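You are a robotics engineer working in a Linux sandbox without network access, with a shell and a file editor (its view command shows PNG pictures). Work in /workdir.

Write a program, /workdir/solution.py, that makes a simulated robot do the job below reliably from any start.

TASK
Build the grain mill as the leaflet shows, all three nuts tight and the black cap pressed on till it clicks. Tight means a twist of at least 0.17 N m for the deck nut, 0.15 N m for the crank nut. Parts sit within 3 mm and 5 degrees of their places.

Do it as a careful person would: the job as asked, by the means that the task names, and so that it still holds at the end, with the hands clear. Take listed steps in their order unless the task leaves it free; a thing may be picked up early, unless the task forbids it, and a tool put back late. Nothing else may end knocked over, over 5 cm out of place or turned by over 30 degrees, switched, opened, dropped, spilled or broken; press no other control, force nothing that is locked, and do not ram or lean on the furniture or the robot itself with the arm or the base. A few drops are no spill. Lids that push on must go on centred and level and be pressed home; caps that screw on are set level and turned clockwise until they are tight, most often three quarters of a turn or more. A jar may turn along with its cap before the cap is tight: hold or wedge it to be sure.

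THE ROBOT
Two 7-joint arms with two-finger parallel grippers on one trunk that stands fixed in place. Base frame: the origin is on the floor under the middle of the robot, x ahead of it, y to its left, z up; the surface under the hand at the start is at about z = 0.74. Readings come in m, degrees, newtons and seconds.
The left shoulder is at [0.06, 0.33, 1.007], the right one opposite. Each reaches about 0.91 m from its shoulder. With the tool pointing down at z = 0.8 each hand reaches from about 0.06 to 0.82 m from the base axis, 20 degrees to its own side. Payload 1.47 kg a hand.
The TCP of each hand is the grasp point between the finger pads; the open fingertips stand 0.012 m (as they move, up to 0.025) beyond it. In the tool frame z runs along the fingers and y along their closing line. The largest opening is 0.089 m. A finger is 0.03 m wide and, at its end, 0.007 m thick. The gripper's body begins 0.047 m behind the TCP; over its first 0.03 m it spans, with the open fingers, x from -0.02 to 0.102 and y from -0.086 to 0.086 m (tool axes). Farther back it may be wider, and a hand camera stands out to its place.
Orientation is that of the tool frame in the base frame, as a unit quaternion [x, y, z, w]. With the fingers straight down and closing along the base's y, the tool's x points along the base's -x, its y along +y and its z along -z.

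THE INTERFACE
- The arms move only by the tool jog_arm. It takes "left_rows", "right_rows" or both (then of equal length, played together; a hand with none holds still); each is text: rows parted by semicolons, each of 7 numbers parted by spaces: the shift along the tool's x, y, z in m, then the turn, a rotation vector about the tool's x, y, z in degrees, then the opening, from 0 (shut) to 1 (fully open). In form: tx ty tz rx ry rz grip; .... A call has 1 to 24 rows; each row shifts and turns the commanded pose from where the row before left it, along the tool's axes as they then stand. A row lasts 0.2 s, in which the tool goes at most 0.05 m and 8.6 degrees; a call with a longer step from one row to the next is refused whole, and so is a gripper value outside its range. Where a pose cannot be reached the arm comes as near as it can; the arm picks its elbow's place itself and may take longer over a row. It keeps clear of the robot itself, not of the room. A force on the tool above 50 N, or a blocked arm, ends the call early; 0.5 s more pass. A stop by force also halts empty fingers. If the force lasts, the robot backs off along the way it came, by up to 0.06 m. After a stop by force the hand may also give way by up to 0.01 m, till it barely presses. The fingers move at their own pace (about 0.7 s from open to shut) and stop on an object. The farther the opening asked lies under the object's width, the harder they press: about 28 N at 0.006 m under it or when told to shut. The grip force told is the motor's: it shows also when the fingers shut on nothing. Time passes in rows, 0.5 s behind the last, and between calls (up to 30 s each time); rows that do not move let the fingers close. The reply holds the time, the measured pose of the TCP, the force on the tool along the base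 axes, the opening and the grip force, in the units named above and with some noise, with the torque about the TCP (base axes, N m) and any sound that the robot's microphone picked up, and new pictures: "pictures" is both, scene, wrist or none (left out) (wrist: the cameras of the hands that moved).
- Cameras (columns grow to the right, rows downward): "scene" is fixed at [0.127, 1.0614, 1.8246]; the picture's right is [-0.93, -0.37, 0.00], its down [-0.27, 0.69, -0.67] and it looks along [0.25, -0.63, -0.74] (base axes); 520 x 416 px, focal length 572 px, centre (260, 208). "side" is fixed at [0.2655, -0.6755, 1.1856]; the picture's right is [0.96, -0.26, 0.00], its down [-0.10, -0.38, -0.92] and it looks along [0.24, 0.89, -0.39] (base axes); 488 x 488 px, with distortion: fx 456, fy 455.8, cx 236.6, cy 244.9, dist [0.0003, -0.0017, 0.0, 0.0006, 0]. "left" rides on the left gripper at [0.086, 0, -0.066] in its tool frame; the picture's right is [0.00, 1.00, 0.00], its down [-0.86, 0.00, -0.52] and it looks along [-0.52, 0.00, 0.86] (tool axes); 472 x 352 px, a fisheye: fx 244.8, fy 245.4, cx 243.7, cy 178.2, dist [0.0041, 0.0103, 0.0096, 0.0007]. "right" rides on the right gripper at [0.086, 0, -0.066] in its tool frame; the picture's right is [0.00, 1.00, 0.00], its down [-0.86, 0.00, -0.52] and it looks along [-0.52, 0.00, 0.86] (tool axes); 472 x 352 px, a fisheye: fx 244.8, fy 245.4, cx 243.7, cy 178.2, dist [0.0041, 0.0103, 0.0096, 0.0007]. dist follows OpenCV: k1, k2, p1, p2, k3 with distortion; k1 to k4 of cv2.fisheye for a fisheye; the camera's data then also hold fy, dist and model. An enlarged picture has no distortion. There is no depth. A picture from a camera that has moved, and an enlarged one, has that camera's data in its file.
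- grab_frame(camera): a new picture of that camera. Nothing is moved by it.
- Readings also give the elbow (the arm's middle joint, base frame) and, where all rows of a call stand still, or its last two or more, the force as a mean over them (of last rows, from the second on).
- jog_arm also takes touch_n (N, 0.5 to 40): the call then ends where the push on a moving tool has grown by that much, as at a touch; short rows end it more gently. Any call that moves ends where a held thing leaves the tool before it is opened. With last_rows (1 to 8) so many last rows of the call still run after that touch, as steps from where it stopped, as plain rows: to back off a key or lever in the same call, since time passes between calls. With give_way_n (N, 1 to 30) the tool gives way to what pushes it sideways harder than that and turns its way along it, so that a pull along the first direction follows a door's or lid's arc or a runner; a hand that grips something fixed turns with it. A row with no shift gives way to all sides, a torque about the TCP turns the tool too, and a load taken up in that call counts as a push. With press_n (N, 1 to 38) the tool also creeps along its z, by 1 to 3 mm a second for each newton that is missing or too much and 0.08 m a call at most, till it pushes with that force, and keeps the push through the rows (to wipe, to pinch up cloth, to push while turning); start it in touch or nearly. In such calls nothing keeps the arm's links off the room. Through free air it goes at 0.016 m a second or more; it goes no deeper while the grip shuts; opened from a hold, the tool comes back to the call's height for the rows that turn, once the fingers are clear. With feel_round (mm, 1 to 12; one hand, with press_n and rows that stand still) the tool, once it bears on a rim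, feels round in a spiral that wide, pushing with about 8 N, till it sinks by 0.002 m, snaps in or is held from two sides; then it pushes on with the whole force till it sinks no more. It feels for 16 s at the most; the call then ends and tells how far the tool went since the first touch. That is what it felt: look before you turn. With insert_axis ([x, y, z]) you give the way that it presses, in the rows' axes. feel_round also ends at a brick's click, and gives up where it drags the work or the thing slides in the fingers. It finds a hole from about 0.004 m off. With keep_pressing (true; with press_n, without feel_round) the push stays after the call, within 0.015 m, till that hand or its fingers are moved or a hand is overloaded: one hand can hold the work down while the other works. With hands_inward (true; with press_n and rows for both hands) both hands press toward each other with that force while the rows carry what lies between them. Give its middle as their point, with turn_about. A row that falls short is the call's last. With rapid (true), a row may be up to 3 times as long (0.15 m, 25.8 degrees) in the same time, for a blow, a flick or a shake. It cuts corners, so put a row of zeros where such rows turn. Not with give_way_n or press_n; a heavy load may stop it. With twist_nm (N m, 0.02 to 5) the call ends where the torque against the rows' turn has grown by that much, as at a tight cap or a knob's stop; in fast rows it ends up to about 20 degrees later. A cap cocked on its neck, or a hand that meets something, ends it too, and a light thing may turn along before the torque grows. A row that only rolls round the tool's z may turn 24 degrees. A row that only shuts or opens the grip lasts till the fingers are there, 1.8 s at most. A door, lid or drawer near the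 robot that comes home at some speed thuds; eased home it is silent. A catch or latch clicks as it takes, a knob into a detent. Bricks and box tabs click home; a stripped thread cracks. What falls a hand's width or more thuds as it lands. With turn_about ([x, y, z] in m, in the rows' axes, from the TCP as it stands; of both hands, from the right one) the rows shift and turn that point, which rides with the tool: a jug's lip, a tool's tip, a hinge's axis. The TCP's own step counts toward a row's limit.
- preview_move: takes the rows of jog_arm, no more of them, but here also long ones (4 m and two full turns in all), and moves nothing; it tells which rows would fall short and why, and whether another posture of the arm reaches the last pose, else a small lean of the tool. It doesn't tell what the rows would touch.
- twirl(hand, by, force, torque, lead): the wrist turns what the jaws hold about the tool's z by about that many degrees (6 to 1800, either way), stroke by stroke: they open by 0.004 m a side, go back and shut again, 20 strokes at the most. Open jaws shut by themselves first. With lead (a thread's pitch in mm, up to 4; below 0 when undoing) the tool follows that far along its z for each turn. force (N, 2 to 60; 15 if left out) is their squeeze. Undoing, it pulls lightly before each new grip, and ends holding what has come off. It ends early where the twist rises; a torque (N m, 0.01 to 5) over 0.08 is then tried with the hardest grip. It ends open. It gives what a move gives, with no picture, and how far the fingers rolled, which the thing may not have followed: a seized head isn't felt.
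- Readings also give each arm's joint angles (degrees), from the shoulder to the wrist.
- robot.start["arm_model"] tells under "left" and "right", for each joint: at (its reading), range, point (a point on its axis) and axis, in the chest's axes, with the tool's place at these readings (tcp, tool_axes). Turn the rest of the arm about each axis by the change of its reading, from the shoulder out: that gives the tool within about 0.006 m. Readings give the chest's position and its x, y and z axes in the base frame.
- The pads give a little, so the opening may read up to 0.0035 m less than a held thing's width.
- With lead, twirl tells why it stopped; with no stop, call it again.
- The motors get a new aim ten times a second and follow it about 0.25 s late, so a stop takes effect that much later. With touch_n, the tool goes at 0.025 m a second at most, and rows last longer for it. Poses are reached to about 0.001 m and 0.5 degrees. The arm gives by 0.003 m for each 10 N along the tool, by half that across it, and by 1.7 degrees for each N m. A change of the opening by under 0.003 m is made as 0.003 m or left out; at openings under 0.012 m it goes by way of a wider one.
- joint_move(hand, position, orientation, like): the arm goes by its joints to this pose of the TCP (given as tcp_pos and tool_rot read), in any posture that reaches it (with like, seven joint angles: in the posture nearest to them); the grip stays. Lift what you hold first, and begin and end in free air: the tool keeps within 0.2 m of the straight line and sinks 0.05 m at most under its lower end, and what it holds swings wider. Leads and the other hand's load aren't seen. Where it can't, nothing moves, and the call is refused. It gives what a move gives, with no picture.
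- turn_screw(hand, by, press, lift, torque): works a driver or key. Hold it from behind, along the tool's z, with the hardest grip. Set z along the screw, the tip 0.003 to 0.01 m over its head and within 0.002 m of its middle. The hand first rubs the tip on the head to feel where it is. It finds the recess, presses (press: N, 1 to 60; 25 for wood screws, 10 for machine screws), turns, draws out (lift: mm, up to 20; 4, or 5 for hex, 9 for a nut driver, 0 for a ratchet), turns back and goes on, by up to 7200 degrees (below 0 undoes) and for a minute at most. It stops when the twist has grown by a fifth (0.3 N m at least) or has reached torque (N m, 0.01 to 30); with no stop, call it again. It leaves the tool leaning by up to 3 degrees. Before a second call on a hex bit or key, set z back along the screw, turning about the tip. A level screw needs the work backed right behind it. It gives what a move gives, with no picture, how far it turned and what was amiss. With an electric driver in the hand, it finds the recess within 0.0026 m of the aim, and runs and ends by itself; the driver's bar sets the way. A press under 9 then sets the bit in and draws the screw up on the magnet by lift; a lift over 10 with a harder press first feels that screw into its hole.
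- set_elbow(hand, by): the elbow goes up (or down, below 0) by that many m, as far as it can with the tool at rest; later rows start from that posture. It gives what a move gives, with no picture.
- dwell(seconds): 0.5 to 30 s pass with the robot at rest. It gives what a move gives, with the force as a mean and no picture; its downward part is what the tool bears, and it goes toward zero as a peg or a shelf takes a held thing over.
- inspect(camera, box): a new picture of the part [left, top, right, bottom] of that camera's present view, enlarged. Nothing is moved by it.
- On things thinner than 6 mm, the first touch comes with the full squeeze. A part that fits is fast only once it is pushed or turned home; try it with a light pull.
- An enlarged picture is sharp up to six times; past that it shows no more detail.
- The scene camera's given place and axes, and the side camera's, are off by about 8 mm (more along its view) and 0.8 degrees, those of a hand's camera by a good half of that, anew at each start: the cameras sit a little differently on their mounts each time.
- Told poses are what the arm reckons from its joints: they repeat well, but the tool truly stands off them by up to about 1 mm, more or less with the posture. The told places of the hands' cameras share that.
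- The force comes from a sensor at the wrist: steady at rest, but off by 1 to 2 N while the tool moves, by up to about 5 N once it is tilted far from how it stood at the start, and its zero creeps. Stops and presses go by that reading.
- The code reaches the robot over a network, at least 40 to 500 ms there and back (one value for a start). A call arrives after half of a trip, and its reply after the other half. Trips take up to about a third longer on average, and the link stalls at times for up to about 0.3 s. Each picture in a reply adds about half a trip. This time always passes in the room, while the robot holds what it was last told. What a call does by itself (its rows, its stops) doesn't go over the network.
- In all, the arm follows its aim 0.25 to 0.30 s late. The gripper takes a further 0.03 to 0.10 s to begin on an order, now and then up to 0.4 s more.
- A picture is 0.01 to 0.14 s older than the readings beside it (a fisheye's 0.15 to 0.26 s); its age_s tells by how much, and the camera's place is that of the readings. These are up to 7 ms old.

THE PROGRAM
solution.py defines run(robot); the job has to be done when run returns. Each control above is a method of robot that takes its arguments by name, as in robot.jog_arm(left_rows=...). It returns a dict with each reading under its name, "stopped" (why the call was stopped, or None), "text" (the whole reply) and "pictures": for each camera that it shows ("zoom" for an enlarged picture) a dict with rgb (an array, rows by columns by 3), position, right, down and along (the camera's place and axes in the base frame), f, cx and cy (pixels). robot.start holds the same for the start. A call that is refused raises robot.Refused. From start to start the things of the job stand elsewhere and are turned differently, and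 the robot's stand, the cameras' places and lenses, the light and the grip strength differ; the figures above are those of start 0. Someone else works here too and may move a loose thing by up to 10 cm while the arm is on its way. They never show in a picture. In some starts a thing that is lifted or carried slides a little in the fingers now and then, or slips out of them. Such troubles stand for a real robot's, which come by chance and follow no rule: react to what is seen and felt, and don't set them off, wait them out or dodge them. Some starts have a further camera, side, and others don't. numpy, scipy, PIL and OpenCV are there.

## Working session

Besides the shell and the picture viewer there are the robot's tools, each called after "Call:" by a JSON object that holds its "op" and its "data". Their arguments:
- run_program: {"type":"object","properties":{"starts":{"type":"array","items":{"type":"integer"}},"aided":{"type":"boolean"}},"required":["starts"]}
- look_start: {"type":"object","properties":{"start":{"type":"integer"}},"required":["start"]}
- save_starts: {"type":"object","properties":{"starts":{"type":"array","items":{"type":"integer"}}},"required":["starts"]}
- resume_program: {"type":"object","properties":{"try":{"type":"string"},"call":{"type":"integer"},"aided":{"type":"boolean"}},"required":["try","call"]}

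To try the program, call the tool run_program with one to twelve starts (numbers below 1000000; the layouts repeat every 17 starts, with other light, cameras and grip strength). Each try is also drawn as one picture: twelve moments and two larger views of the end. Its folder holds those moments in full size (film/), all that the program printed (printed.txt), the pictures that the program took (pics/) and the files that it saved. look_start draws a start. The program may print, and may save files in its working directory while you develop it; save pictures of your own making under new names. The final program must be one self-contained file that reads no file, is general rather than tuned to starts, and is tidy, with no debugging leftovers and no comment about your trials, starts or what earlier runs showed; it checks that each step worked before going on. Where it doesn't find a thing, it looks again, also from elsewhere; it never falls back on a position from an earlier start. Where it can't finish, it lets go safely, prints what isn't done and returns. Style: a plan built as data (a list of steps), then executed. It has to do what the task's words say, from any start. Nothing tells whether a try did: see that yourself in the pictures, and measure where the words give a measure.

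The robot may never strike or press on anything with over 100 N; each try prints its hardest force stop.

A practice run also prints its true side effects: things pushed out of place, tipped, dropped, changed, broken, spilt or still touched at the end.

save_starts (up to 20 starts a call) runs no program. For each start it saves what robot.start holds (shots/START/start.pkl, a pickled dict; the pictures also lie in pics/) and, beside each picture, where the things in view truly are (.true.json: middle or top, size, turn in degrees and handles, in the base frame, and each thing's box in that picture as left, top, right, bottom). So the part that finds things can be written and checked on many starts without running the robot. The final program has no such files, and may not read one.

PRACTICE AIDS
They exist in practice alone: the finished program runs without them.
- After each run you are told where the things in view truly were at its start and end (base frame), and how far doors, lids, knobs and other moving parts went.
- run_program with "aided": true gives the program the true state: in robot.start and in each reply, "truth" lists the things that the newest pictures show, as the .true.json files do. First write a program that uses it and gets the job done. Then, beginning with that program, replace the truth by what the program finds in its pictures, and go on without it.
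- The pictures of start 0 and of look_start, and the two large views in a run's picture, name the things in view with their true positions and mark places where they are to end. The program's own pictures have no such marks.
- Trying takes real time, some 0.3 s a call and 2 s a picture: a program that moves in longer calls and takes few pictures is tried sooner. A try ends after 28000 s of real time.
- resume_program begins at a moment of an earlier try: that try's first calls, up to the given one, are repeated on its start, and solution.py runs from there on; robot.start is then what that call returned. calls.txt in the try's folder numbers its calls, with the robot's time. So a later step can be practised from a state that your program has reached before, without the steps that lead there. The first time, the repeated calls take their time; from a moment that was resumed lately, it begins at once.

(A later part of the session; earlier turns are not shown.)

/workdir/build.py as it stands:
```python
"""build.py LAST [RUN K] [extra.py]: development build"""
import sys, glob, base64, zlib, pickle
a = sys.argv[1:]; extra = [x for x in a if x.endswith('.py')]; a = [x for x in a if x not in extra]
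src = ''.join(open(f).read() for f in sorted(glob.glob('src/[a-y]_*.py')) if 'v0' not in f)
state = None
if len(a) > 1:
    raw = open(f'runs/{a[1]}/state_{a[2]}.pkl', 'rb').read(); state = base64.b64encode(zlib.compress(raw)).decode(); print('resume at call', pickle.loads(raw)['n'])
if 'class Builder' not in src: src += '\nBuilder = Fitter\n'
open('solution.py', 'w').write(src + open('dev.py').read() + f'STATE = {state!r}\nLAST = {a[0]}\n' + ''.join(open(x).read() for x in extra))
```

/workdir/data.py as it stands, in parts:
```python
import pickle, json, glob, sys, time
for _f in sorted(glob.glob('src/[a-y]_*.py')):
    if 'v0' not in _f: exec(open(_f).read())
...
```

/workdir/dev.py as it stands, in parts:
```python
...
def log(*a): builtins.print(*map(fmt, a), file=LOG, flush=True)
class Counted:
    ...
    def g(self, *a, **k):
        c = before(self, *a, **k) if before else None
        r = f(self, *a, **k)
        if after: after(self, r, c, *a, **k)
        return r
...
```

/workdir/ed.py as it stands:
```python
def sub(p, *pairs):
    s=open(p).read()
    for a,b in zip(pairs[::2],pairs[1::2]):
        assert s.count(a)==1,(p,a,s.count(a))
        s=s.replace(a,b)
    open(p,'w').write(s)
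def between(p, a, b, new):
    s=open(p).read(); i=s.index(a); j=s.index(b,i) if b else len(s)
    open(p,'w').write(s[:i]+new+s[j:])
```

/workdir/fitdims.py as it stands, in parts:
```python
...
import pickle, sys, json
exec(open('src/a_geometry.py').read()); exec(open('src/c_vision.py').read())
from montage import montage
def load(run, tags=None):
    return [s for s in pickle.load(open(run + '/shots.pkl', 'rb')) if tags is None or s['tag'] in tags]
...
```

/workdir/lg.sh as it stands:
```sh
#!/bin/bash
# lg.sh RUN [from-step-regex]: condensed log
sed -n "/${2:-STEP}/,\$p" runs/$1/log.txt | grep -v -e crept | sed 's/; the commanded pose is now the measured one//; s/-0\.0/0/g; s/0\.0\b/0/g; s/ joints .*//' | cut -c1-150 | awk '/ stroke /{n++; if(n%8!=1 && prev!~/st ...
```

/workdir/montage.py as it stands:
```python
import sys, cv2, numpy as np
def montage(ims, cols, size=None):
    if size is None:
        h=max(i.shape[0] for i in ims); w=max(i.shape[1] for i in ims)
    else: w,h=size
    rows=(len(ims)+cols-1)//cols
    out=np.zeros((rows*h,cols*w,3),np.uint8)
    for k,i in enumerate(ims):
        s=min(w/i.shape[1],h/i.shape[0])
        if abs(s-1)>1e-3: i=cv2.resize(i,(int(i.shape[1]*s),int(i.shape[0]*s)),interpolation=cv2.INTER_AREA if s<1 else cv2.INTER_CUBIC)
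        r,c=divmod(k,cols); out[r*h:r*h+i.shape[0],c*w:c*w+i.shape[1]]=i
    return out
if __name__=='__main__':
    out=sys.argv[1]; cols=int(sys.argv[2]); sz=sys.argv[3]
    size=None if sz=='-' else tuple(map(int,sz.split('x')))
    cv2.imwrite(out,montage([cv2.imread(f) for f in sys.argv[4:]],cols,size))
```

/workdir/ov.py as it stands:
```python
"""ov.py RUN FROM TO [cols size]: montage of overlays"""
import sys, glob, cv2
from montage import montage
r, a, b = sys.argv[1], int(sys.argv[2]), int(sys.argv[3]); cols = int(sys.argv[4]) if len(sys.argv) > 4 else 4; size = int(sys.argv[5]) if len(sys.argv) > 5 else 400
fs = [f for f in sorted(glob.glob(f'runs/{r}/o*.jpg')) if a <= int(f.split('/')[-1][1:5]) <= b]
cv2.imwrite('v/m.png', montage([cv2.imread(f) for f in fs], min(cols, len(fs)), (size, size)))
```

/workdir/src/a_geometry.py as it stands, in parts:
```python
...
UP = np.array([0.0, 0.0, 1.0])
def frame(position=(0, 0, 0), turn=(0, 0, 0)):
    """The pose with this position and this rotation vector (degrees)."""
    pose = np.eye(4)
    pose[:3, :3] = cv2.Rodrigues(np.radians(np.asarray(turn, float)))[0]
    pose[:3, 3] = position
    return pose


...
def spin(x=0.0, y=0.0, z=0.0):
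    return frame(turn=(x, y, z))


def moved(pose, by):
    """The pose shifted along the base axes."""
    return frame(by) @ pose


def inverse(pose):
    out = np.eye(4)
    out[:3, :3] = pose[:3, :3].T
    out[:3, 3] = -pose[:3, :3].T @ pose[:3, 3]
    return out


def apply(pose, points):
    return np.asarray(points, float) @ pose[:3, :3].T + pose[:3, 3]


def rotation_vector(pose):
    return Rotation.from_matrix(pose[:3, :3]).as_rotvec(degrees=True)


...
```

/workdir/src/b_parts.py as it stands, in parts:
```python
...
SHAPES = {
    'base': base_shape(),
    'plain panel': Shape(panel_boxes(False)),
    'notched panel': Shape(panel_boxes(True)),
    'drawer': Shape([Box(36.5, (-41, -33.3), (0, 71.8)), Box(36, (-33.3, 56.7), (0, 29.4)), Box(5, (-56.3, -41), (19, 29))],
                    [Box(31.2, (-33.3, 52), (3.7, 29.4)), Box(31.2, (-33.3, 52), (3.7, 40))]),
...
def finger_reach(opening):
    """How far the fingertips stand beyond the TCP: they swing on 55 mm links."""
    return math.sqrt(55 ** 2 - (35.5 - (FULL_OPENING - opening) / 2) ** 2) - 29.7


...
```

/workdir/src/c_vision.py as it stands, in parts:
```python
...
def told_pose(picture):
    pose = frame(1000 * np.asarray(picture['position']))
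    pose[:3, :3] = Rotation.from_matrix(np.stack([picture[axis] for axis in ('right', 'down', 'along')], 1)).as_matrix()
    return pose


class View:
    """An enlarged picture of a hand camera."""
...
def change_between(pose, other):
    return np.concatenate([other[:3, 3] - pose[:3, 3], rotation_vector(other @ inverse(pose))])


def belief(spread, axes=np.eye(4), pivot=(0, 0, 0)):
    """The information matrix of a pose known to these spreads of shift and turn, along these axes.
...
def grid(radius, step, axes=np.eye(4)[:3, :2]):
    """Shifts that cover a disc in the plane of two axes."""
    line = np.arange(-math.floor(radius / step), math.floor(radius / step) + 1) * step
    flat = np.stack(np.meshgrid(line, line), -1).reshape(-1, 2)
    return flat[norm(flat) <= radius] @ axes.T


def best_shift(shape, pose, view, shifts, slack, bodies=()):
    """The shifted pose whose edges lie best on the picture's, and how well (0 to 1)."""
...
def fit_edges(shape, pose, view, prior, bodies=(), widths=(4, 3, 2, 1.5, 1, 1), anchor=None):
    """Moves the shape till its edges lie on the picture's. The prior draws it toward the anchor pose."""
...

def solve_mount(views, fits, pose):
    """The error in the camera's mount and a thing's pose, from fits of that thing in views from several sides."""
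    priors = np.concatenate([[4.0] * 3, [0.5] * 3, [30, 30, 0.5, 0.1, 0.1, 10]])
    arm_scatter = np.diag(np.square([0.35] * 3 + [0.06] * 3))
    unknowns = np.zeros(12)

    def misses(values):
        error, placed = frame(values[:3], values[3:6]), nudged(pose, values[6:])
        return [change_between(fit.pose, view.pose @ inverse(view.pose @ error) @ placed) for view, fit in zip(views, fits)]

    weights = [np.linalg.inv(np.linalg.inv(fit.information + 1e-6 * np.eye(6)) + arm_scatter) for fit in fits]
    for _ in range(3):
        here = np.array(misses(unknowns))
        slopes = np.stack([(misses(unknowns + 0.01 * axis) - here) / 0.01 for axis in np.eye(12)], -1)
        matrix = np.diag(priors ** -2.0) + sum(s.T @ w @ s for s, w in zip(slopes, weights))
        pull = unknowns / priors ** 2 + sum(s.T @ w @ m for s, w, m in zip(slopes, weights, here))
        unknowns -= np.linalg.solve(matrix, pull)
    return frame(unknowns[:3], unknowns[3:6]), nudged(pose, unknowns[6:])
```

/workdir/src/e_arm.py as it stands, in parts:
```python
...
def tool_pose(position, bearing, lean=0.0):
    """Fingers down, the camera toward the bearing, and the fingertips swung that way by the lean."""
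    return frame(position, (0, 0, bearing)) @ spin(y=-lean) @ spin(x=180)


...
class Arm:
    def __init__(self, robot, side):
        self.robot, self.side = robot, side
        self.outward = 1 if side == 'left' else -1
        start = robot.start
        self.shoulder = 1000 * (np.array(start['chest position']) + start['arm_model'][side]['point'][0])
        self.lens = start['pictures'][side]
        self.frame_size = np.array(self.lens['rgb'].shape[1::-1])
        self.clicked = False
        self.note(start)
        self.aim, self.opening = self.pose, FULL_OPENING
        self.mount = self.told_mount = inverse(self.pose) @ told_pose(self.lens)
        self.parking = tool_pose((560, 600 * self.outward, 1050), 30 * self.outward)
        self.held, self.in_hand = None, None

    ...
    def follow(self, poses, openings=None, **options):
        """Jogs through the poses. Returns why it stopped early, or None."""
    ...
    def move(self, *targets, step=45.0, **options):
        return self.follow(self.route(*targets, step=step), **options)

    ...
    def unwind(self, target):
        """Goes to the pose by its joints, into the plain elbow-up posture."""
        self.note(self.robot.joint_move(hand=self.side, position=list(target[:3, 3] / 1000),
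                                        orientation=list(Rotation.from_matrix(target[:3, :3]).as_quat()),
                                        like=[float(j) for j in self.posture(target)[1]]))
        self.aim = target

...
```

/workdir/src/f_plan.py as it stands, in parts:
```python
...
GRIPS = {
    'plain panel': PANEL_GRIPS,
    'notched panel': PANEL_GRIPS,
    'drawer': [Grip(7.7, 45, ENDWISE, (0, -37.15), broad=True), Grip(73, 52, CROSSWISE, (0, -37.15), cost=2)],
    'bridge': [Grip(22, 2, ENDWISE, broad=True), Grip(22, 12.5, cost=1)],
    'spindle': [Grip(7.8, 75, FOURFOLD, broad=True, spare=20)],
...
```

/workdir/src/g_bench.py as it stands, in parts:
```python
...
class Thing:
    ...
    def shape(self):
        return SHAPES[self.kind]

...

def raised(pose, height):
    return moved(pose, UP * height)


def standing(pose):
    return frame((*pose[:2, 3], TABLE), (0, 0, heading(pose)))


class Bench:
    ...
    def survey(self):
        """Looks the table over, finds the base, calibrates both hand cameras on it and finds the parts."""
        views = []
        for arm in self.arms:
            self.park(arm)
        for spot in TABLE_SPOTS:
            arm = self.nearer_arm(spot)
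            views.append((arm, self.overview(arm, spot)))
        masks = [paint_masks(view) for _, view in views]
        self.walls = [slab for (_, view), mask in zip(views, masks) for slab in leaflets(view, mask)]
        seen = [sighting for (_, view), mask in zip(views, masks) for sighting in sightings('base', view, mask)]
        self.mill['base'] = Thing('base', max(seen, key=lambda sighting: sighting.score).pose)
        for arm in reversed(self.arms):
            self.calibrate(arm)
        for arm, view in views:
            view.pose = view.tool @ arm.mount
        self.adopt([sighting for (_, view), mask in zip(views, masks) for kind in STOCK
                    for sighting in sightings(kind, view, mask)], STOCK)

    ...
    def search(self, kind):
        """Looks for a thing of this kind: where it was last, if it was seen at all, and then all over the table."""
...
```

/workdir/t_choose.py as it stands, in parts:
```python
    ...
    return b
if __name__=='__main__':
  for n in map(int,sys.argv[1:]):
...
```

```bash
cd /workdir && python - <<'E'
import os, pickle, glob, time
t0=None
for r in ['039_start3','039_start6']:
    ts={int(l.split()[0]):float(l.split()[1]) for l in open(f'runs/{r}/calls.txt')}
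    kinds={int(l.split()[0]):l.split()[3] for l in open(f'runs/{r}/calls.txt')}
    prev=None
    for k in range(18):
        f=f'runs/{r}/state_{k}.pkl'
        if not os.path.exists(f): break
        n=pickle.load(open(f,'rb'))['n']; m=os.path.getmtime(f)
        if prev: print(k-1, time.strftime('%H:%M',time.gmtime(m)), 'calls',n-prev[0],'pics',sum(kinds[i]=='inspect' for i in range(prev[0]+1,n+1)),'sim %.0f real %.0f'%(ts[n]-ts[prev[0]], m-prev[1]), end=' | ')
        prev=n,m
    print()
import collections
d=collections.defaultdict(lambda:[0,0]); p=0
for l in open('runs/039_start3/calls.txt'):
    w=l.split(); d[w[3]][0]+=1; d[w[3]][1]+=float(w[1])-p; p=float(w[1])
print(dict(d))
E
```

```text
0 15:52 calls 34 pics 7 sim 73 real 86 | 1 15:53 calls 35 pics 7 sim 53 real 88 | 2 15:54 calls 35 pics 7 sim 50 real 76 | 3 15:55 calls 35 pics 7 sim 49 real 71 | 4 15:57 calls 43 pics 7 sim 63 real 98 | 5 15:58 calls 30 pics 8 sim 46 real 67 | 6 16:00 calls 37 pics 8 sim 64 real 93 | 7 16:02 calls 65 pics 12 sim 110 real 140 | 8 16:03 calls 37 pics 7 sim 59 real 85 | 9 16:04 calls 31 pics 7 sim 43 real 61 | 10 16:09 calls 82 pics 11 sim 155 real 247 | 11 16:15 calls 96 pics 11 sim 178 real 360 | 12 16:16 calls 39 pics 8 sim 57 real 86 | 13 16:18 calls 36 pics 8 sim 56 real 97 | 14 16:19 calls 32 pics 8 sim 48 real 76 | 
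0 15:52 calls 37 pics 7 sim 74 real 85 | 1 15:53 calls 35 pics 7 sim 50 real 81 | 2 15:54 calls 34 pics 7 sim 51 real 80 | 3 15:56 calls 35 pics 7 sim 48 real 68 | 4 15:58 calls 55 pics 7 sim 73 real 118 | 5 15:59 calls 34 pics 8 sim 51 real 70 | 6 16:00 calls 40 pics 8 sim 66 real 94 | 7 16:01 calls 33 pics 8 sim 47 real 66 | 8 16:03 calls 44 pics 7 sim 65 real 103 | 9 16:04 calls 33 pics 7 sim 45 real 61 | 10 16:08 calls 82 pics 11 sim 148 real 225 | 11 16:13 calls 85 pics 11 sim 161 real 298 | 12 16:14 calls 39 pics 8 sim 57 real 82 | 13 16:19 calls 90 pics 8 sim 117 real 267 | 
{'joint_move': [14, 40.79999999999967], 'jog_arm': [609, 1176.7], 'dwell': [119, 150.49999999999966], 'inspect': [145, 43.500000000000526]}
```

```bash
cd /workdir && ls runs/039_start3/film runs/039_start3/pics | tail -25 | tr '\n' ' '; grep -A3 -E 'STEP 1[01]' runs/039_start[136]/log.txt | head -0; grep -h 'lower to 6.40' runs/039_start[136]/log.txt | awk '{print $1,$7,$8,$9,$11,$12,$13,$14}' | head -12; python ov.py 039_start3 724 747 3 440
```

```text
755_zoom.png 763_zoom.json 763_zoom.png 767_zoom.json 767_zoom.png 768_zoom.json 768_zoom.png 771_zoom.json 771_zoom.png 781_zoom.json 781_zoom.png 782_zoom.json 782_zoom.png 785_zoom.json 785_zoom.png 788_zoom.json 788_zoom.png 797_zoom.json 797_zoom.png 800_zoom.json 800_zoom.png 801_zoom.json 801_zoom.png 804_zoom.json 804_zoom.png #524 0.8 6.4] F 0.5 -1.2] False 
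#610 0.8 5.6] F -0.1 -0.8] True 
#611 0.8 5.7] F 0.7 -2.5] False 
#465 -0.2 10.2] F 0.7 0.0] True 
#466 -0.6 6.7] F 0.7 0.2] False 
#546 -0.1 11.3] F 0.0 0.4] True 
#547 0.1 11.3] F 0.4 0.7] True 
#552 -0.6 11.3] F 0.3 0.6] True 
#557 -0.9 11.2] F -0.1 0.5] True 
#562 0.8 5.6] F 1.2 -0.5] False 
#751 -0.5 9.4] F 0.1 0.9] True 
#752 -0.9 9.3] F 0.6 4.1] False 
```

View /workdir/v/m.png

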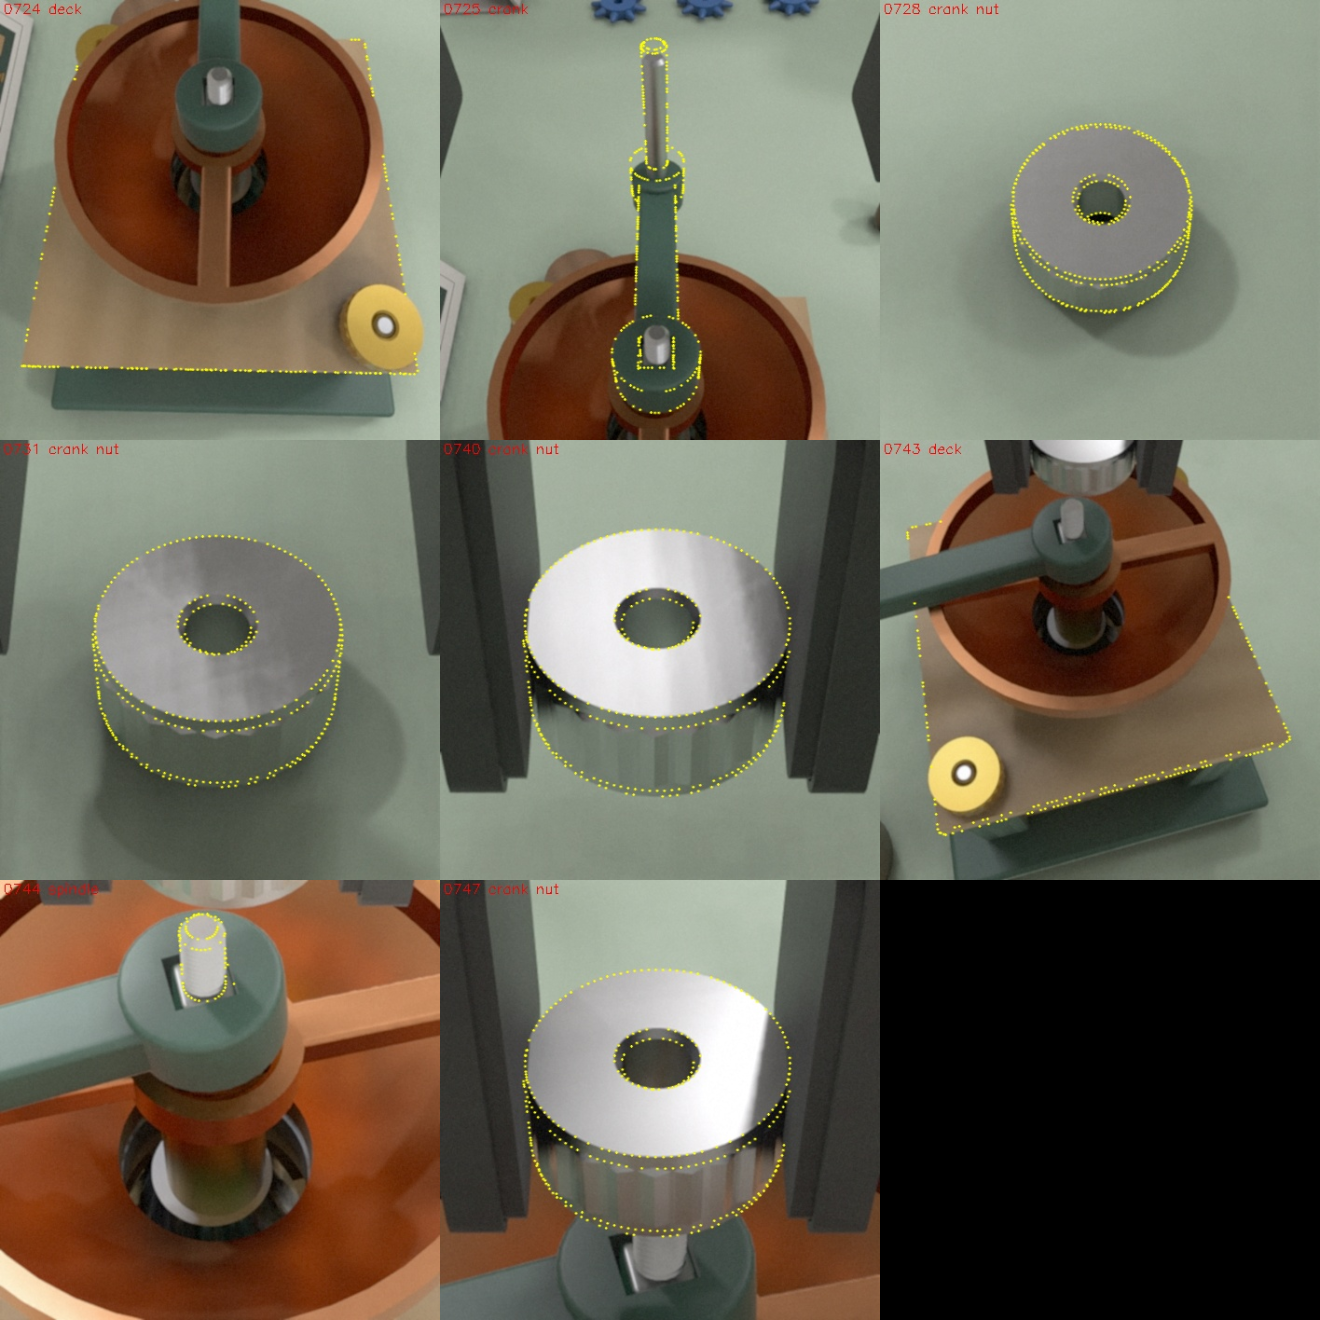

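```bash
cd /workdir && sed -n '/STEP 15/,$p' runs/039_start3/log.txt | grep lower | sed -E 's/.*at \[(.*)\] F \[(.*)\].*/\1 | \2/' | tr '\n' ';'; ls runs/039_start3/film; sed -n '/STEP 15/,$p' runs/030_start0/log.txt runs/031_start0/log.txt | grep -E 'lower|spindle' | head
```

```text
0.4 -0.5 9.4 | 0.9 0.1 0.9;1.2 -0.9 9.3 | 0.9 0.6 4.1;2.5 -0.7 9.2 | 0.8 0.3 4.4;1.3 -2.4 9.3 | 0.8 0.4 3.9;2.8 -1.5 9.5 | 1.0 0.4 0.7;1.3 -1.4 9.3 | 0.6 0.5 2.7;1.8 -1.8 9.4 | 0.7 0.5 4.4;2.6 0.1 9.5 | 0.4 0.4 3.0;1.0 -0.0 9.2 | 1.1 0.5 3.9;-0.5 -1.2 9.4 | 0.7 0.4 0.9;2.0 -3.1 9.3 | 0.8 0.7 4.0;2.5 -0.9 9.3 | 0.9 0.3 4.0;1.6 -0.0 9.5 | 0.7 0.2 3.3;-0.5 -0.9 9.4 | 1.0 -0.1 0.8;0.9 -2.9 9.1 | 1.2 0.3 4.1;3.1 -2.4 9.3 | 1.2 0.4 3.4;3.3 -0.9 9.5 | 1.1 0.5 0.5;2.3 1.1 9.3 | 0.9 0.5 3.6;0.1 0.4 9.3 | 1.1 0.3 4.0;-0.0 -1.5 9.4 | 1.0 0.5 3.1;1.3 -3.4 9.3 | 1.0 0.3 3.5;2.6 -2.7 9.5 | 0.8 0.0 3.7;4.4 -0.7 9.2 | 0.6 0.6 4.0;3.5 0.8 9.5 | 1.1 -0.1 4.5;0.8 0.3 9.2 | 1.0 0.5 4.1;-0.8 -0.8 9.2 | 0.8 0.1 3.1;-0.8 -3.3 9.2 | 1.1 0.0 4.1;2.2 -3.3 9.4 | 0.7 0.9 3.6;3.7 -2.4 9.2 | 0.9 0.5 3.1;00_0s.png
01_42s.png
02_97s.png
03_160s.png
04_227s.png
05_316s.png
06_487s.png
07_674s.png
08_836s.png
09_984s.png
10_1213s.png
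11_1412s.png
  #737 look l spindle sup 0.45 len 98 d [-0.2 0.0 0.0 0.7 -0.0 0.7]
  #744 lower to 6.40 at [-0.4 0.1 6.4] F [0.0 -0.7 -0.4] False
  #737 look l spindle sup 0.45 len 82 d [-0.2 0.0 0.0 0.7 -0.1 1.6]
  #744 lower to 6.40 at [0.6 -0.8 6.5] F [0.1 -0.7 0.4] False
  #811 lower to -6.00 at [-0.6 -1.4 -1.0] F [0.0 -1.2 1.9] True
  #841 lower to -3.00 at [0.4 0.1 2.1] F [-0.4 -1.2 1.0] True
```

View /workdir/runs/039_start3/film.png

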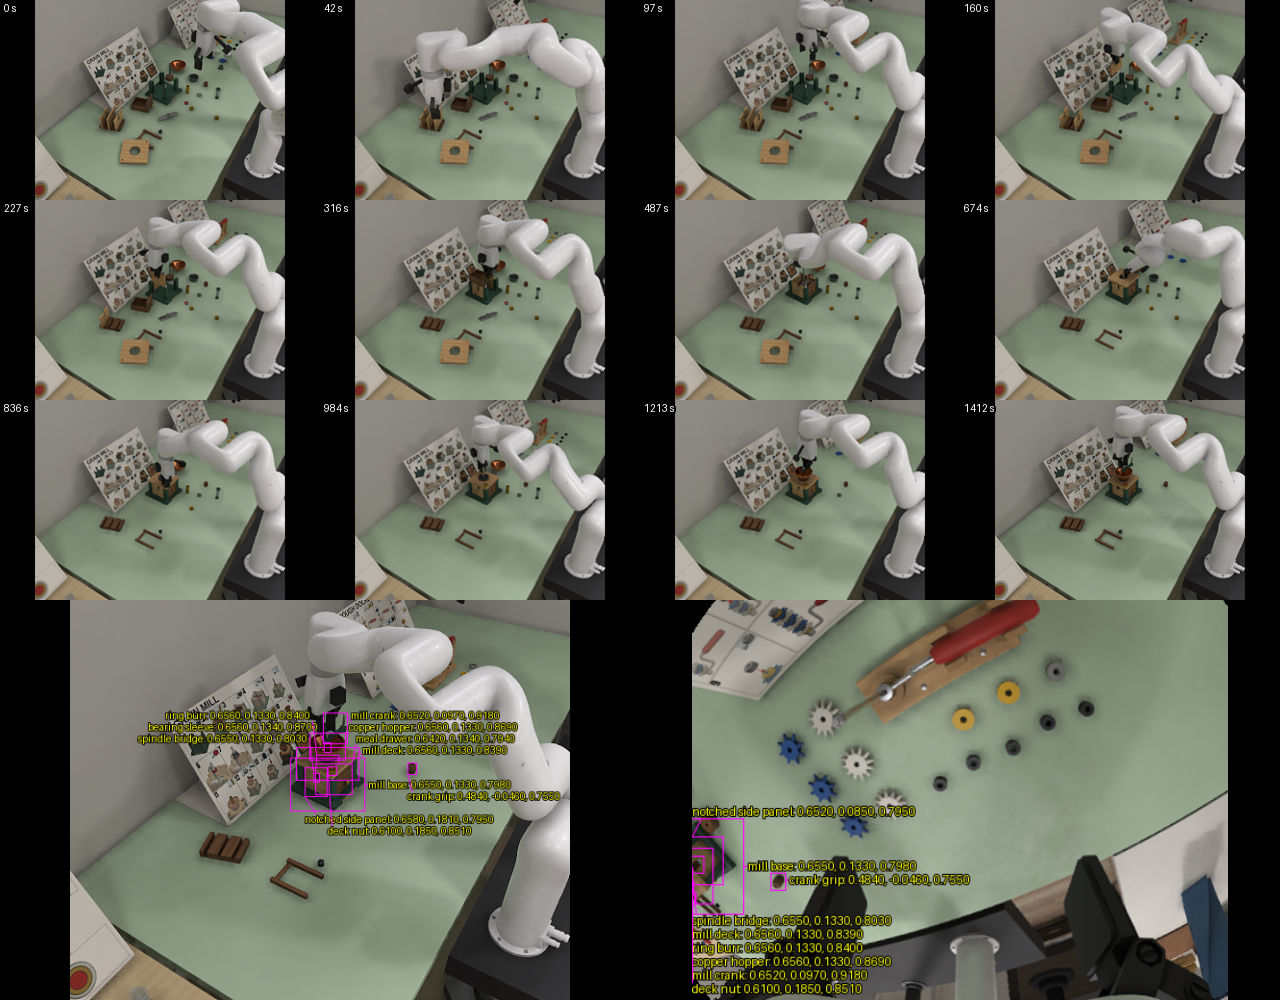

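```bash
cd /workdir && python - <<'E'
import re, collections, glob
d=collections.defaultdict(list)
for f in sorted(glob.glob('runs/039_start*/log.txt')):
    L=open(f).read().split('STEP ')[1:-1]
    for blk in L:
        name=blk.split(' #')[0]
        l=[x for x in blk.split('\n') if ' look ' in x][-1]
        m=re.search(r'sup (\S+) len (\d+) d \[(\S+) (\S+) (\S+)',l)
        d[name].append('%s/%s/%s'%(m[1],m[2],m[5]))
for k,v in d.items(): print(k, *v)
print()
for f in sorted(glob.glob('runs/039_start*/log.txt')):
    L=open(f).read().split('STEP ')[1:-1]
    print(f[5:15], ' '.join('%s:%s/%d'%(b.split()[0], re.search(r'slide (\d+)',b)[1], b.count(' lower ')) for b in L))
E
./lg.sh 039_start6 'STEP 13' | grep -E 'lower|look|STEP|choose' | cut -c1-100 | head -26
```

```text
0 back panel 0.70/186/1.8 0.70/217/-0.3 0.67/196/1.6 0.72/181/0.8 0.70/186/1.0
1 left panel 0.68/222/2.0 0.72/229/0.6 0.68/226/1.9 0.69/223/-0.1
2 right panel 0.71/267/0.8 0.70/282/0.5 0.65/432/-0.4 0.69/223/1.2
3 drawer 0.58/798/-0.3 0.61/705/-0.1 0.58/693/0.1
4 bridge 0.64/420/1.1 0.57/417/1.1 0.61/412/0.7
5 spindle 0.62/479/0.8 0.56/388/1.7 0.63/480/1.6
6 gap ring 0.65/148/0.1 0.71/157/-0.0 0.72/145/0.1
7 cone burr 0.65/256/-0.5 0.72/224/0.2 0.70/264/-0.6
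8 deck 0.74/675/-0.1 0.72/696/0.1 0.73/709/-0.0
9 ring burr 0.66/702/-0.3 0.67/701/-0.5 0.68/706/-0.5
10 front deck nut 0.62/257/-0.4 0.63/257/0.2 0.63/259/-0.2
11 back deck nut 0.60/259/-0.3 0.62/257/0.2 0.62/258/-0.3
12 hopper 0.70/1335/-0.0 0.68/1357/-0.1
13 sleeve 0.65/191/-0.1 0.68/187/-0.2
14 crank 0.47/538/0.8

039_start1 0:0/2 1:0/2 2:0/2 3:0/2 4:0/17 5:0/1 6:0/2 7:12/1 8:8/2 9:7/1 10:0/1 11:0/2
039_start2 0:0/2 1:0/2 2:0/2
039_start3 0:0/2 1:0/2 2:38/2 3:0/2 4:0/4 5:0/1 6:0/2 7:0/2 8:12/2 9:7/1 10:0/2 11:0/5 12:0/2 13:12/2 14:0/1
039_start4 
039_start5 0:0/4
039_start6 0:0/2 1:0/2 2:0/2 3:0/2 4:0/8 5:0/1 6:0/2 7:12/1 8:9/5 9:7/1 10:0/1 11:0/1 12:0/2 13:11/14
STEP 13 sleeve #645 cpu 62
  #651 look l sleeve sup 0.70 len 262 d [-1.7 -0.1 0.8 0.1 -0.1 -3.3]
  choose left w 17.90 lean 0 bearing -46 slide 11 at <474.8 -3.9 740.6|-0.8 0.2>
  #654 look l sleeve sup 0.73 len 262 d [-0.5 -0.2 0.1 0.1 0 -3.1]
  #663 look l sleeve* sup 0.73 len 215 d [0.5 0.1 0.1 0 -0.1 0]
  #666 look l deck sup 0.60 len 463 d [-0.2 -0.6 0.9 0 0.1 0.2]
  #667 look l spindle sup 0.58 len 232 d [0 0.4 0 0.2 -0.1 -5.8]
  #670 look l sleeve* sup 0.71 len 214 d [0.2 -0.1 0.1 -0.1 0 0]
  #672 lower to 65.00 at [0 -0.2 65.1] F [0.3 -1.1 -0.5] False
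  #673 lower to 11.00 at [-0.3 -0.7 44.9] F [0.2 -0.8 0.6] True
  #674 lower to 11.00 at [-0.1 -0.7 44.9] F [0.3 -1.0 0.2] True
  #679 lower to 11.00 at [0.8 -0.6 45.1] F [0.1 -0.8 0.2] True
  #684 lower to 11.00 at [-1.6 -1.2 45.1] F [0.4 -1.4 0.5] True
  #689 lower to 11.00 at [1.3 -0.6 45.1] F [0.1 -0.9 0.7] True
  #694 lower to 11.00 at [-0.5 -0.9 44.8] F [0.4 -1.0 0.7] True
  #699 lower to 11.00 at [0 -1.8 44.9] F [0.3 -0.9 0.6] True
  #704 lower to 11.00 at [1.9 -0.7 44.8] F [-0.2 -0.9 0.3] True
  #709 lower to 11.00 at [-1.1 0.3 44.7] F [0 -0.8 0.6] True
  #714 lower to 11.00 at [-1.4 -1.2 44.9] F [0.2 -0.6 0.8] True
  #719 lower to 11.00 at [0.5 -2.4 44.7] F [0.1 -0.2 0.6] True
  #724 lower to 11.00 at [1.9 -1.6 44.9] F [0.2 -1.0 0.6] True
  #729 lower to 11.00 at [0.1 1.0 10.7] F [0.1 -0.8 -0.1] False
  #734 look l deck sup 0.63 len 457 d [0 -0.1 0.8 0.1 0.2 0.1]
  #735 look l sleeve sup 0.68 len 187 d [-0.1 0.6 -0.2 0 0.1 0]
STEP 14 crank #735 cpu 67
  #740 look r crank sup 0.68 len 561 d [-0.4 0.9 -3.5 0.1 -0.1 0.1]
```

```bash
cd /workdir && for s in 1 3 6; do sed -n '/STEP 4 /,/STEP 5 /p' runs/039_start$s/log.txt | grep -E 'lower|\*|choose' | sed -E 's/.*at \[(.*)\] F.*/\1/; s/.*(sup.*)/\1/' | tr '\n' ';'; echo; done; sed -n '/STEP 8 /,/STEP 9 /p' runs/039_start6/log.txt | grep -E 'lower|\*|choose' | sed -E 's/.*at \[(.*)\] F.*/\1/; s/.*(sup.*)/\1/' | tr '\n' ';'; grep -h 'settle' runs/039_start[136]/log.txt | sed -E 's/.* n ([0-9]) was .* is \[(\S+) (\S+) (\S+).*/\1 \2 \3 \4/' | awk '{n[$1]++; s[$1]+=$2*$2+$3*$3} END{for(k in n) print k, n[k], sqrt(s[k]/n[k])}'
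```

```text
  choose left w 22 lean 0 bearing -44 slide 0 at <407.3 94.1 739.8|136.5 0.0>;sup 0.62 len 448 d [-0.9 -0.6 -0.0 -0.5 0.6 0.0];sup 0.63 len 448 d [0.4 0.5 0.4 1.1 0.0 -0.1];0.5 0.5 39.5;0.3 0.5 38.8;1.0 0.9 38.2;0.1 0.3 38.0;0.6 1.3 38.2;-1.4 1.1 37.0;-1.0 0.9 36.2;-1.1 1.8 35.9;-1.3 0.6 35.4;0.6 1.4 36.9;-3.5 1.1 37.8;-0.3 0.9 36.7;0.3 1.6 35.5;-1.4 3.0 35.8;-1.3 0.6 35.3;-1.0 -1.0 35.5;-0.5 0.2 0.6;
  choose left w 22 lean 0 bearing 59 slide 0 at <538.0 281.8 740.0|58.7 0.0>;sup 0.57 len 450 d [0.3 -0.1 0.1 -0.1 -0.0 0.3];sup 0.55 len 448 d [0.2 0.1 -0.2 -0.2 -0.3 -0.4];0.8 0.4 36.0;1.1 0.8 36.2;1.4 2.4 36.3;1.1 0.9 1.2;
  choose left w 22 lean 0 bearing 74 slide 0 at <417.9 434.0 739.7|74.3 0.1>;sup 0.61 len 448 d [-0.0 -0.0 0.1 -0.0 0.2 0.3];sup 0.58 len 447 d [0.1 -0.3 0.2 -0.5 -0.2 -0.2];-0.5 -0.0 35.4;0.1 -0.2 34.1;0.4 0.1 33.6;0.8 0.6 3.1;0.7 0.7 2.6;1.2 0.9 3.7;0.4 0.6 2.8;1.3 1.0 2.2;
  choose left w 39 lean 40 bearing 101 slide 9 at <555.8 415.8 752.4|101.0 0.4>;sup 0.73 len 564 d [-1.0 -0.4 0.0 -0.0 0.1 0.3];sup 0.73 len 592 d [0.1 0.1 0.0 0.0 -0.1 0.0];0.4 0.4 29.3] F [0.3 -0.3 -0.7;0.8 0.3 23.1;0.8 0.3 22.5;1.3 1.6 23.8;0.3 -0.3 8.9] F [-0.1 -0.3 -0.7;0 4 0.173205
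1 5 0.161245
2 4 0.206155
3 166 0.598945
```

```bash
cd /workdir && python - <<'E'
from ed import sub
sub('src/g_bench.py', "Thing('base', max(seen, key=lambda sighting: sighting.score).pose)", "Thing('base', standing(max(seen, key=lambda sighting: sighting.score).pose))")
E
cat > x3.py <<'E'
def run(robot):
    robot = Counted(robot); arm = Arm(robot, 'left')
    P = tool_pose((600, 30, 900), -30, 0)
    Arm(robot, 'right').unwind(tool_pose((560, -600, 1050), -30))
    arm.unwind(raised(P, 100)); arm.move(P)
    rng = np.random.default_rng(0)
    for mode in ('same', 'ramp', 'rand', 'direct'):
        out = []
        for i in range(10):
            d = {'same': (0, 0), 'ramp': (0.15 * i, 0), 'rand': rng.uniform(-1.5, 1.5, 2), 'direct': rng.uniform(-1.5, 1.5, 2)}[mode]
            T = moved(P, (*d, 0))
            if mode == 'direct': arm.follow([T, T])
            else: arm.follow([raised(T, 5), raised(T, 5), raised(T, 2.5), T], touch_n=5)
            out.append('(%.1f %.1f: %.2f %.2f %.2f)' % (*d, *(arm.pose[:3, 3] - T[:3, 3])))
            if i == 0: log(mode, np.array(arm.joints))
        log(*out)
    out = []
    for i in range(14):
        arm.follow([raised(P, -2 * i)] * 1, touch_n=5); out.append('(%.2f %.2f %.2f)' % (*(arm.pose[:3, 3] - raised(P, -2 * i)[:3, 3]),))
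    log('down', *out)
E
python build.py 0 x3.py
```

```text
(no output)
```

Call:
{"op": "run_program", "data": {"starts": [0]}}

```text
start 0: the program ran to its end; ended at 72 s after 57 calls; force stops 0; side effects: none; picture: runs/040_start0/film.png
truly, at the start (base frame, m): mill base middle [0.616, 0.151, 0.798], turned -87.0 degrees; notched side panel middle [0.671, 0.506, 0.783], turned -103.0 degrees; plain back panel middle [0.706, 0.497, 0.783], turned -103.0 degrees; notched side panel middle [0.741, 0.489, 0.783], turned -103.0 degrees; meal drawer middle [0.607, 0.352, 0.776], turned -90.0 degrees; spindle bridge middle [0.431, 0.245, 0.75], turned 53.0 degrees; square spindle middle [0.666, 0.027, 0.806], turned -73.0 degrees; gap ring middle [0.563, -0.106, 0.743], turned 7.0 degrees; cone burr middle [0.431, -0.184, 0.75], turned 45.0 degrees; bearing sleeve middle [0.658, -0.203, 0.765], turned -119.0 degrees; mill deck middle [0.482, 0.528, 0.754], turned 148.0 degrees; ring burr middle [0.575, 0.008, 0.753], turned 25.0 degrees; copper hopper middle [0.702, -0.088, 0.762], turned -90.0 degrees; mill crank middle [0.558, -0.166, 0.766], turned 24.0 degrees; crank grip middle [0.462, -0.007, 0.755], turned -6.0 degrees; deck nut middle [0.506, 0.171, 0.746], turned -40.0 degrees
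truly, at the end (base frame, m): mill base middle [0.616, 0.151, 0.798], turned -87.0 degrees; notched side panel middle [0.671, 0.506, 0.783], turned -103.0 degrees; plain back panel middle [0.706, 0.497, 0.783], turned -103.0 degrees; notched side panel middle [0.741, 0.489, 0.783], turned -103.0 degrees; meal drawer middle [0.607, 0.352, 0.776], turned -90.0 degrees; spindle bridge middle [0.431, 0.245, 0.75], turned 53.0 degrees; square spindle middle [0.666, 0.027, 0.806], turned -73.0 degrees; gap ring middle [0.563, -0.106, 0.743], turned 7.0 degrees; cone burr middle [0.431, -0.184, 0.75], turned 45.0 degrees; bearing sleeve middle [0.658, -0.203, 0.765], turned -119.0 degrees; mill deck middle [0.482, 0.528, 0.754], turned 148.0 degrees; ring burr middle [0.575, 0.008, 0.753], turned 25.0 degrees; copper hopper middle [0.702, -0.088, 0.762], turned -90.0 degrees; mill crank middle [0.558, -0.166, 0.766], turned 24.0 degrees; crank grip middle [0.462, -0.007, 0.755], turned -6.0 degrees; deck nut middle [0.506, 0.171, 0.746], turned -40.0 degrees
```

```bash
cd /workdir && cat runs/040_start0/log.txt
```

```text
same [28.6 32.0 0.7 84.0 -0.6 63.9 -0.7]
(0.0 0.0: 0.00 0.10 0.40) (0.0 0.0: 0.00 0.10 -0.30) (0.0 0.0: -0.10 0.00 -0.60) (0.0 0.0: 0.20 0.20 0.00) (0.0 0.0: -0.10 0.20 -0.10) (0.0 0.0: 0.20 0.20 0.00) (0.0 0.0: 0.20 0.30 0.00) (0.0 0.0: -0.20 -0.10 -0.10) (0.0 0.0: -0.10 0.00 -0.10) (0.0 0.0: 0.10 -0.10 -0.20)
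ramp [28.3 32.0 1.0 84.0 -0.8 63.9 -0.6]
(0.0 0.0: 0.00 0.00 -0.20) (0.1 0.0: 0.05 -0.10 0.30) (0.3 0.0: -0.20 0.10 0.00) (0.4 0.0: -0.25 0.10 0.10) (0.6 0.0: -0.10 -0.10 0.10) (0.8 0.0: -0.25 -0.10 -0.40) (0.9 0.0: -0.30 0.40 -0.50) (1.1 0.0: -0.35 0.30 0.10) (1.2 0.0: -0.30 0.20 0.20) (1.3 0.0: -0.25 0.10 -0.10)
rand [28.1 32.1 1.3 83.9 -0.9 64.0 -0.6]
(0.8 -0.0: -0.17 0.51 0.30) (-0.3 0.7: -0.44 0.30 -0.40) (-1.2 0.7: -0.34 0.41 0.60) (-1.5 1.1: -0.34 0.41 0.60) (-1.1 1.4: 0.15 0.28 0.00) (-0.1 -0.8: 0.16 0.50 -0.30) (-0.7 0.1: -0.50 0.38 0.40) (-1.4 0.7: 0.18 0.40 0.10) (0.7 -1.5: -0.26 0.65 0.30) (1.3 -1.3: 0.11 0.20 0.00)
direct [27.9 32.2 1.5 83.7 -1.0 64.0 -0.5]
(1.4 0.2: 0.30 0.51 0.00) (1.2 -0.8: -0.06 0.12 -0.20) (0.3 0.2: 0.34 0.04 -0.10) (-0.6 -0.3: 0.33 0.06 0.00) (1.4 -0.4: -0.68 0.59 0.10) (1.0 -1.1: 0.26 0.16 -0.20) (-1.4 1.0: -0.33 0.53 0.10) (-1.5 -0.4: -0.13 0.70 0.30) (-0.7 0.6: 0.38 -0.21 0.40) (1.1 -1.3: 0.01 0.32 0.30)
down (0.10 0.80 0.00) (0.10 0.80 0.00) (0.10 1.00 0.00) (0.00 0.80 -0.10) (0.10 0.90 -0.30) (0.10 0.60 0.70) (0.10 0.80 -0.60) (0.20 0.70 0.60) (0.00 0.80 0.00) (0.00 0.70 0.00) (0.00 0.80 0.10) (-0.10 0.70 -0.30) (-0.10 0.80 -0.30) (-0.10 0.70 0.20)
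```

```bash
cd /workdir
python - <<'E'
from ed import sub, between
sub('src/c_vision.py', '''def solve_mount(views''', '''def find_near(shape, pose, view, prior, bodies, reach, axes, turns, heights):
    """The best fit near the pose: within reach along two axes, at one of these turns and one of these heights."""
    scale = view.scale(apply(pose, shape.middle))
    slack = int(np.clip(round(0.6 / scale), 1, 5))
    shifts = grid(reach, slack * scale, axes)
    tries = [max((best_shift(shape, raised(pose, height) @ spin(z=turn), view, shifts, slack, bodies) for turn in turns),
                 key=lambda entry: entry[1]) for height in heights]
    scores = [score for _, score in tries]
    peaks = sorted((i for i, score in enumerate(scores) if score == max(scores[max(i - 2, 0):i + 3])), key=lambda i: -scores[i])
    fits = []
    for i in {0, *peaks[:2]}:
        anchor = frame(pose[:3, 3] + UP * heights[i], rotation_vector(tries[i][0]))
        fit = fit_edges(shape, tries[i][0], view, prior, bodies, (1.5 * slack + 1,) * 3 + (slack + 0.5, 2, 1.5, 1, 1), anchor)
        fits.append((fit.support + 0.02 * (i == 0), i, fit))
    return max(fits)[2]


def solve_mount(views''')
sub('src/g_bench.py', '''def raised(pose, height):
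    return moved(pose, UP * height)


''', '')
sub('src/a_geometry.py', '''def inverse(pose):''', '''def raised(pose, height):
    return moved(pose, UP * height)


def inverse(pose):''')
E
cat > t_slide.py <<'E'
import glob, json, pickle, time, sys
exec(''.join(open(f).read() for f in sorted(glob.glob('src/[a-y]_*.py'))))
def pic(run, call):
    k = sum(l.split()[3] == 'inspect' for l in list(open(f'runs/{run}/calls.txt'))[:call]) - 1
    f = sorted(glob.glob(f'runs/{run}/pics/*_zoom.png'))[k]
    d = json.load(open(f[:-3] + 'json')); d['rgb'] = cv2.imread(f)[:, :, ::-1].copy(); return d
if __name__ == '__main__':
  for run, call, side, kind, gi, b, lean in [('039_start4', 76, 0, 'plain panel', 0, 180, 0), ('039_start4', 82, 0, 'plain panel', 0, 180, 0), ('039_start5', 118, 0, 'notched panel', 0, 0, 0),
        ('039_start2', 184, 1, 'drawer', 0, 180, 0), ('039_start2', 190, 1, 'drawer', 0, 180, 0), ('039_start3', 747, 0, 'crank nut', 0, 0, 0), ('039_start6', 272, 1, 'spindle', 0, 0, 0)]:
    a = pickle.load(open(f'runs/{run}/state_0.pkl', 'rb'))['arms'][side]; d = pic(run, call)
    tool = told_pose(d) @ inverse(a['told_mount']); g = GRIPS[kind][gi]
    view = View(d, tool, a['mount'], g.width); pose = tool @ inverse(g.tool(b, lean))
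    pivot = tool[:3, :3] @ ((0, 0, finger_reach(g.width) - 6) - inverse(g.tool(b, lean))[:3, 3])
    t = time.time()
    f = find_near(SHAPES[kind], pose, view, belief((1.0, 0.5, 1.0, 1, 2, 1), tool, pivot), [], 1.5, tool[:3, [0, 2]], (0,), np.arange(0, -24, -1.5))
    print(run, call, kind, '%.2f' % f.support, change_between(pose, f.pose).round(1), '%.1fs' % (time.time() - t))
E
python t_slide.py
```

```text
039_start4 76 plain panel 0.66 [  1.1   0.8 -13.8   0.4  -0.9   0.2] 0.2s
039_start4 82 plain panel 0.64 [ -0.3   1.1 -13.6   0.9  -0.7   0.1] 0.2s
039_start5 118 notched panel 0.69 [ 0.2 -0.   0.4  0.1  0.1  0.3] 0.1s
039_start2 184 drawer 0.65 [-0.2  0.1 -0.  -0.1 -0.1 -0.1] 0.2s
039_start2 190 drawer 0.66 [-0.3 -0.2 -6.8 -0.1 -0.  -0. ] 0.2s
039_start3 747 crank nut 0.58 [ 0.1  0.1  0.   0.3 -0.2 -0. ] 0.3s
039_start6 272 spindle 0.61 [-0.5 -1.1 -2.   1.  -0.2 -0.3] 0.2s
```

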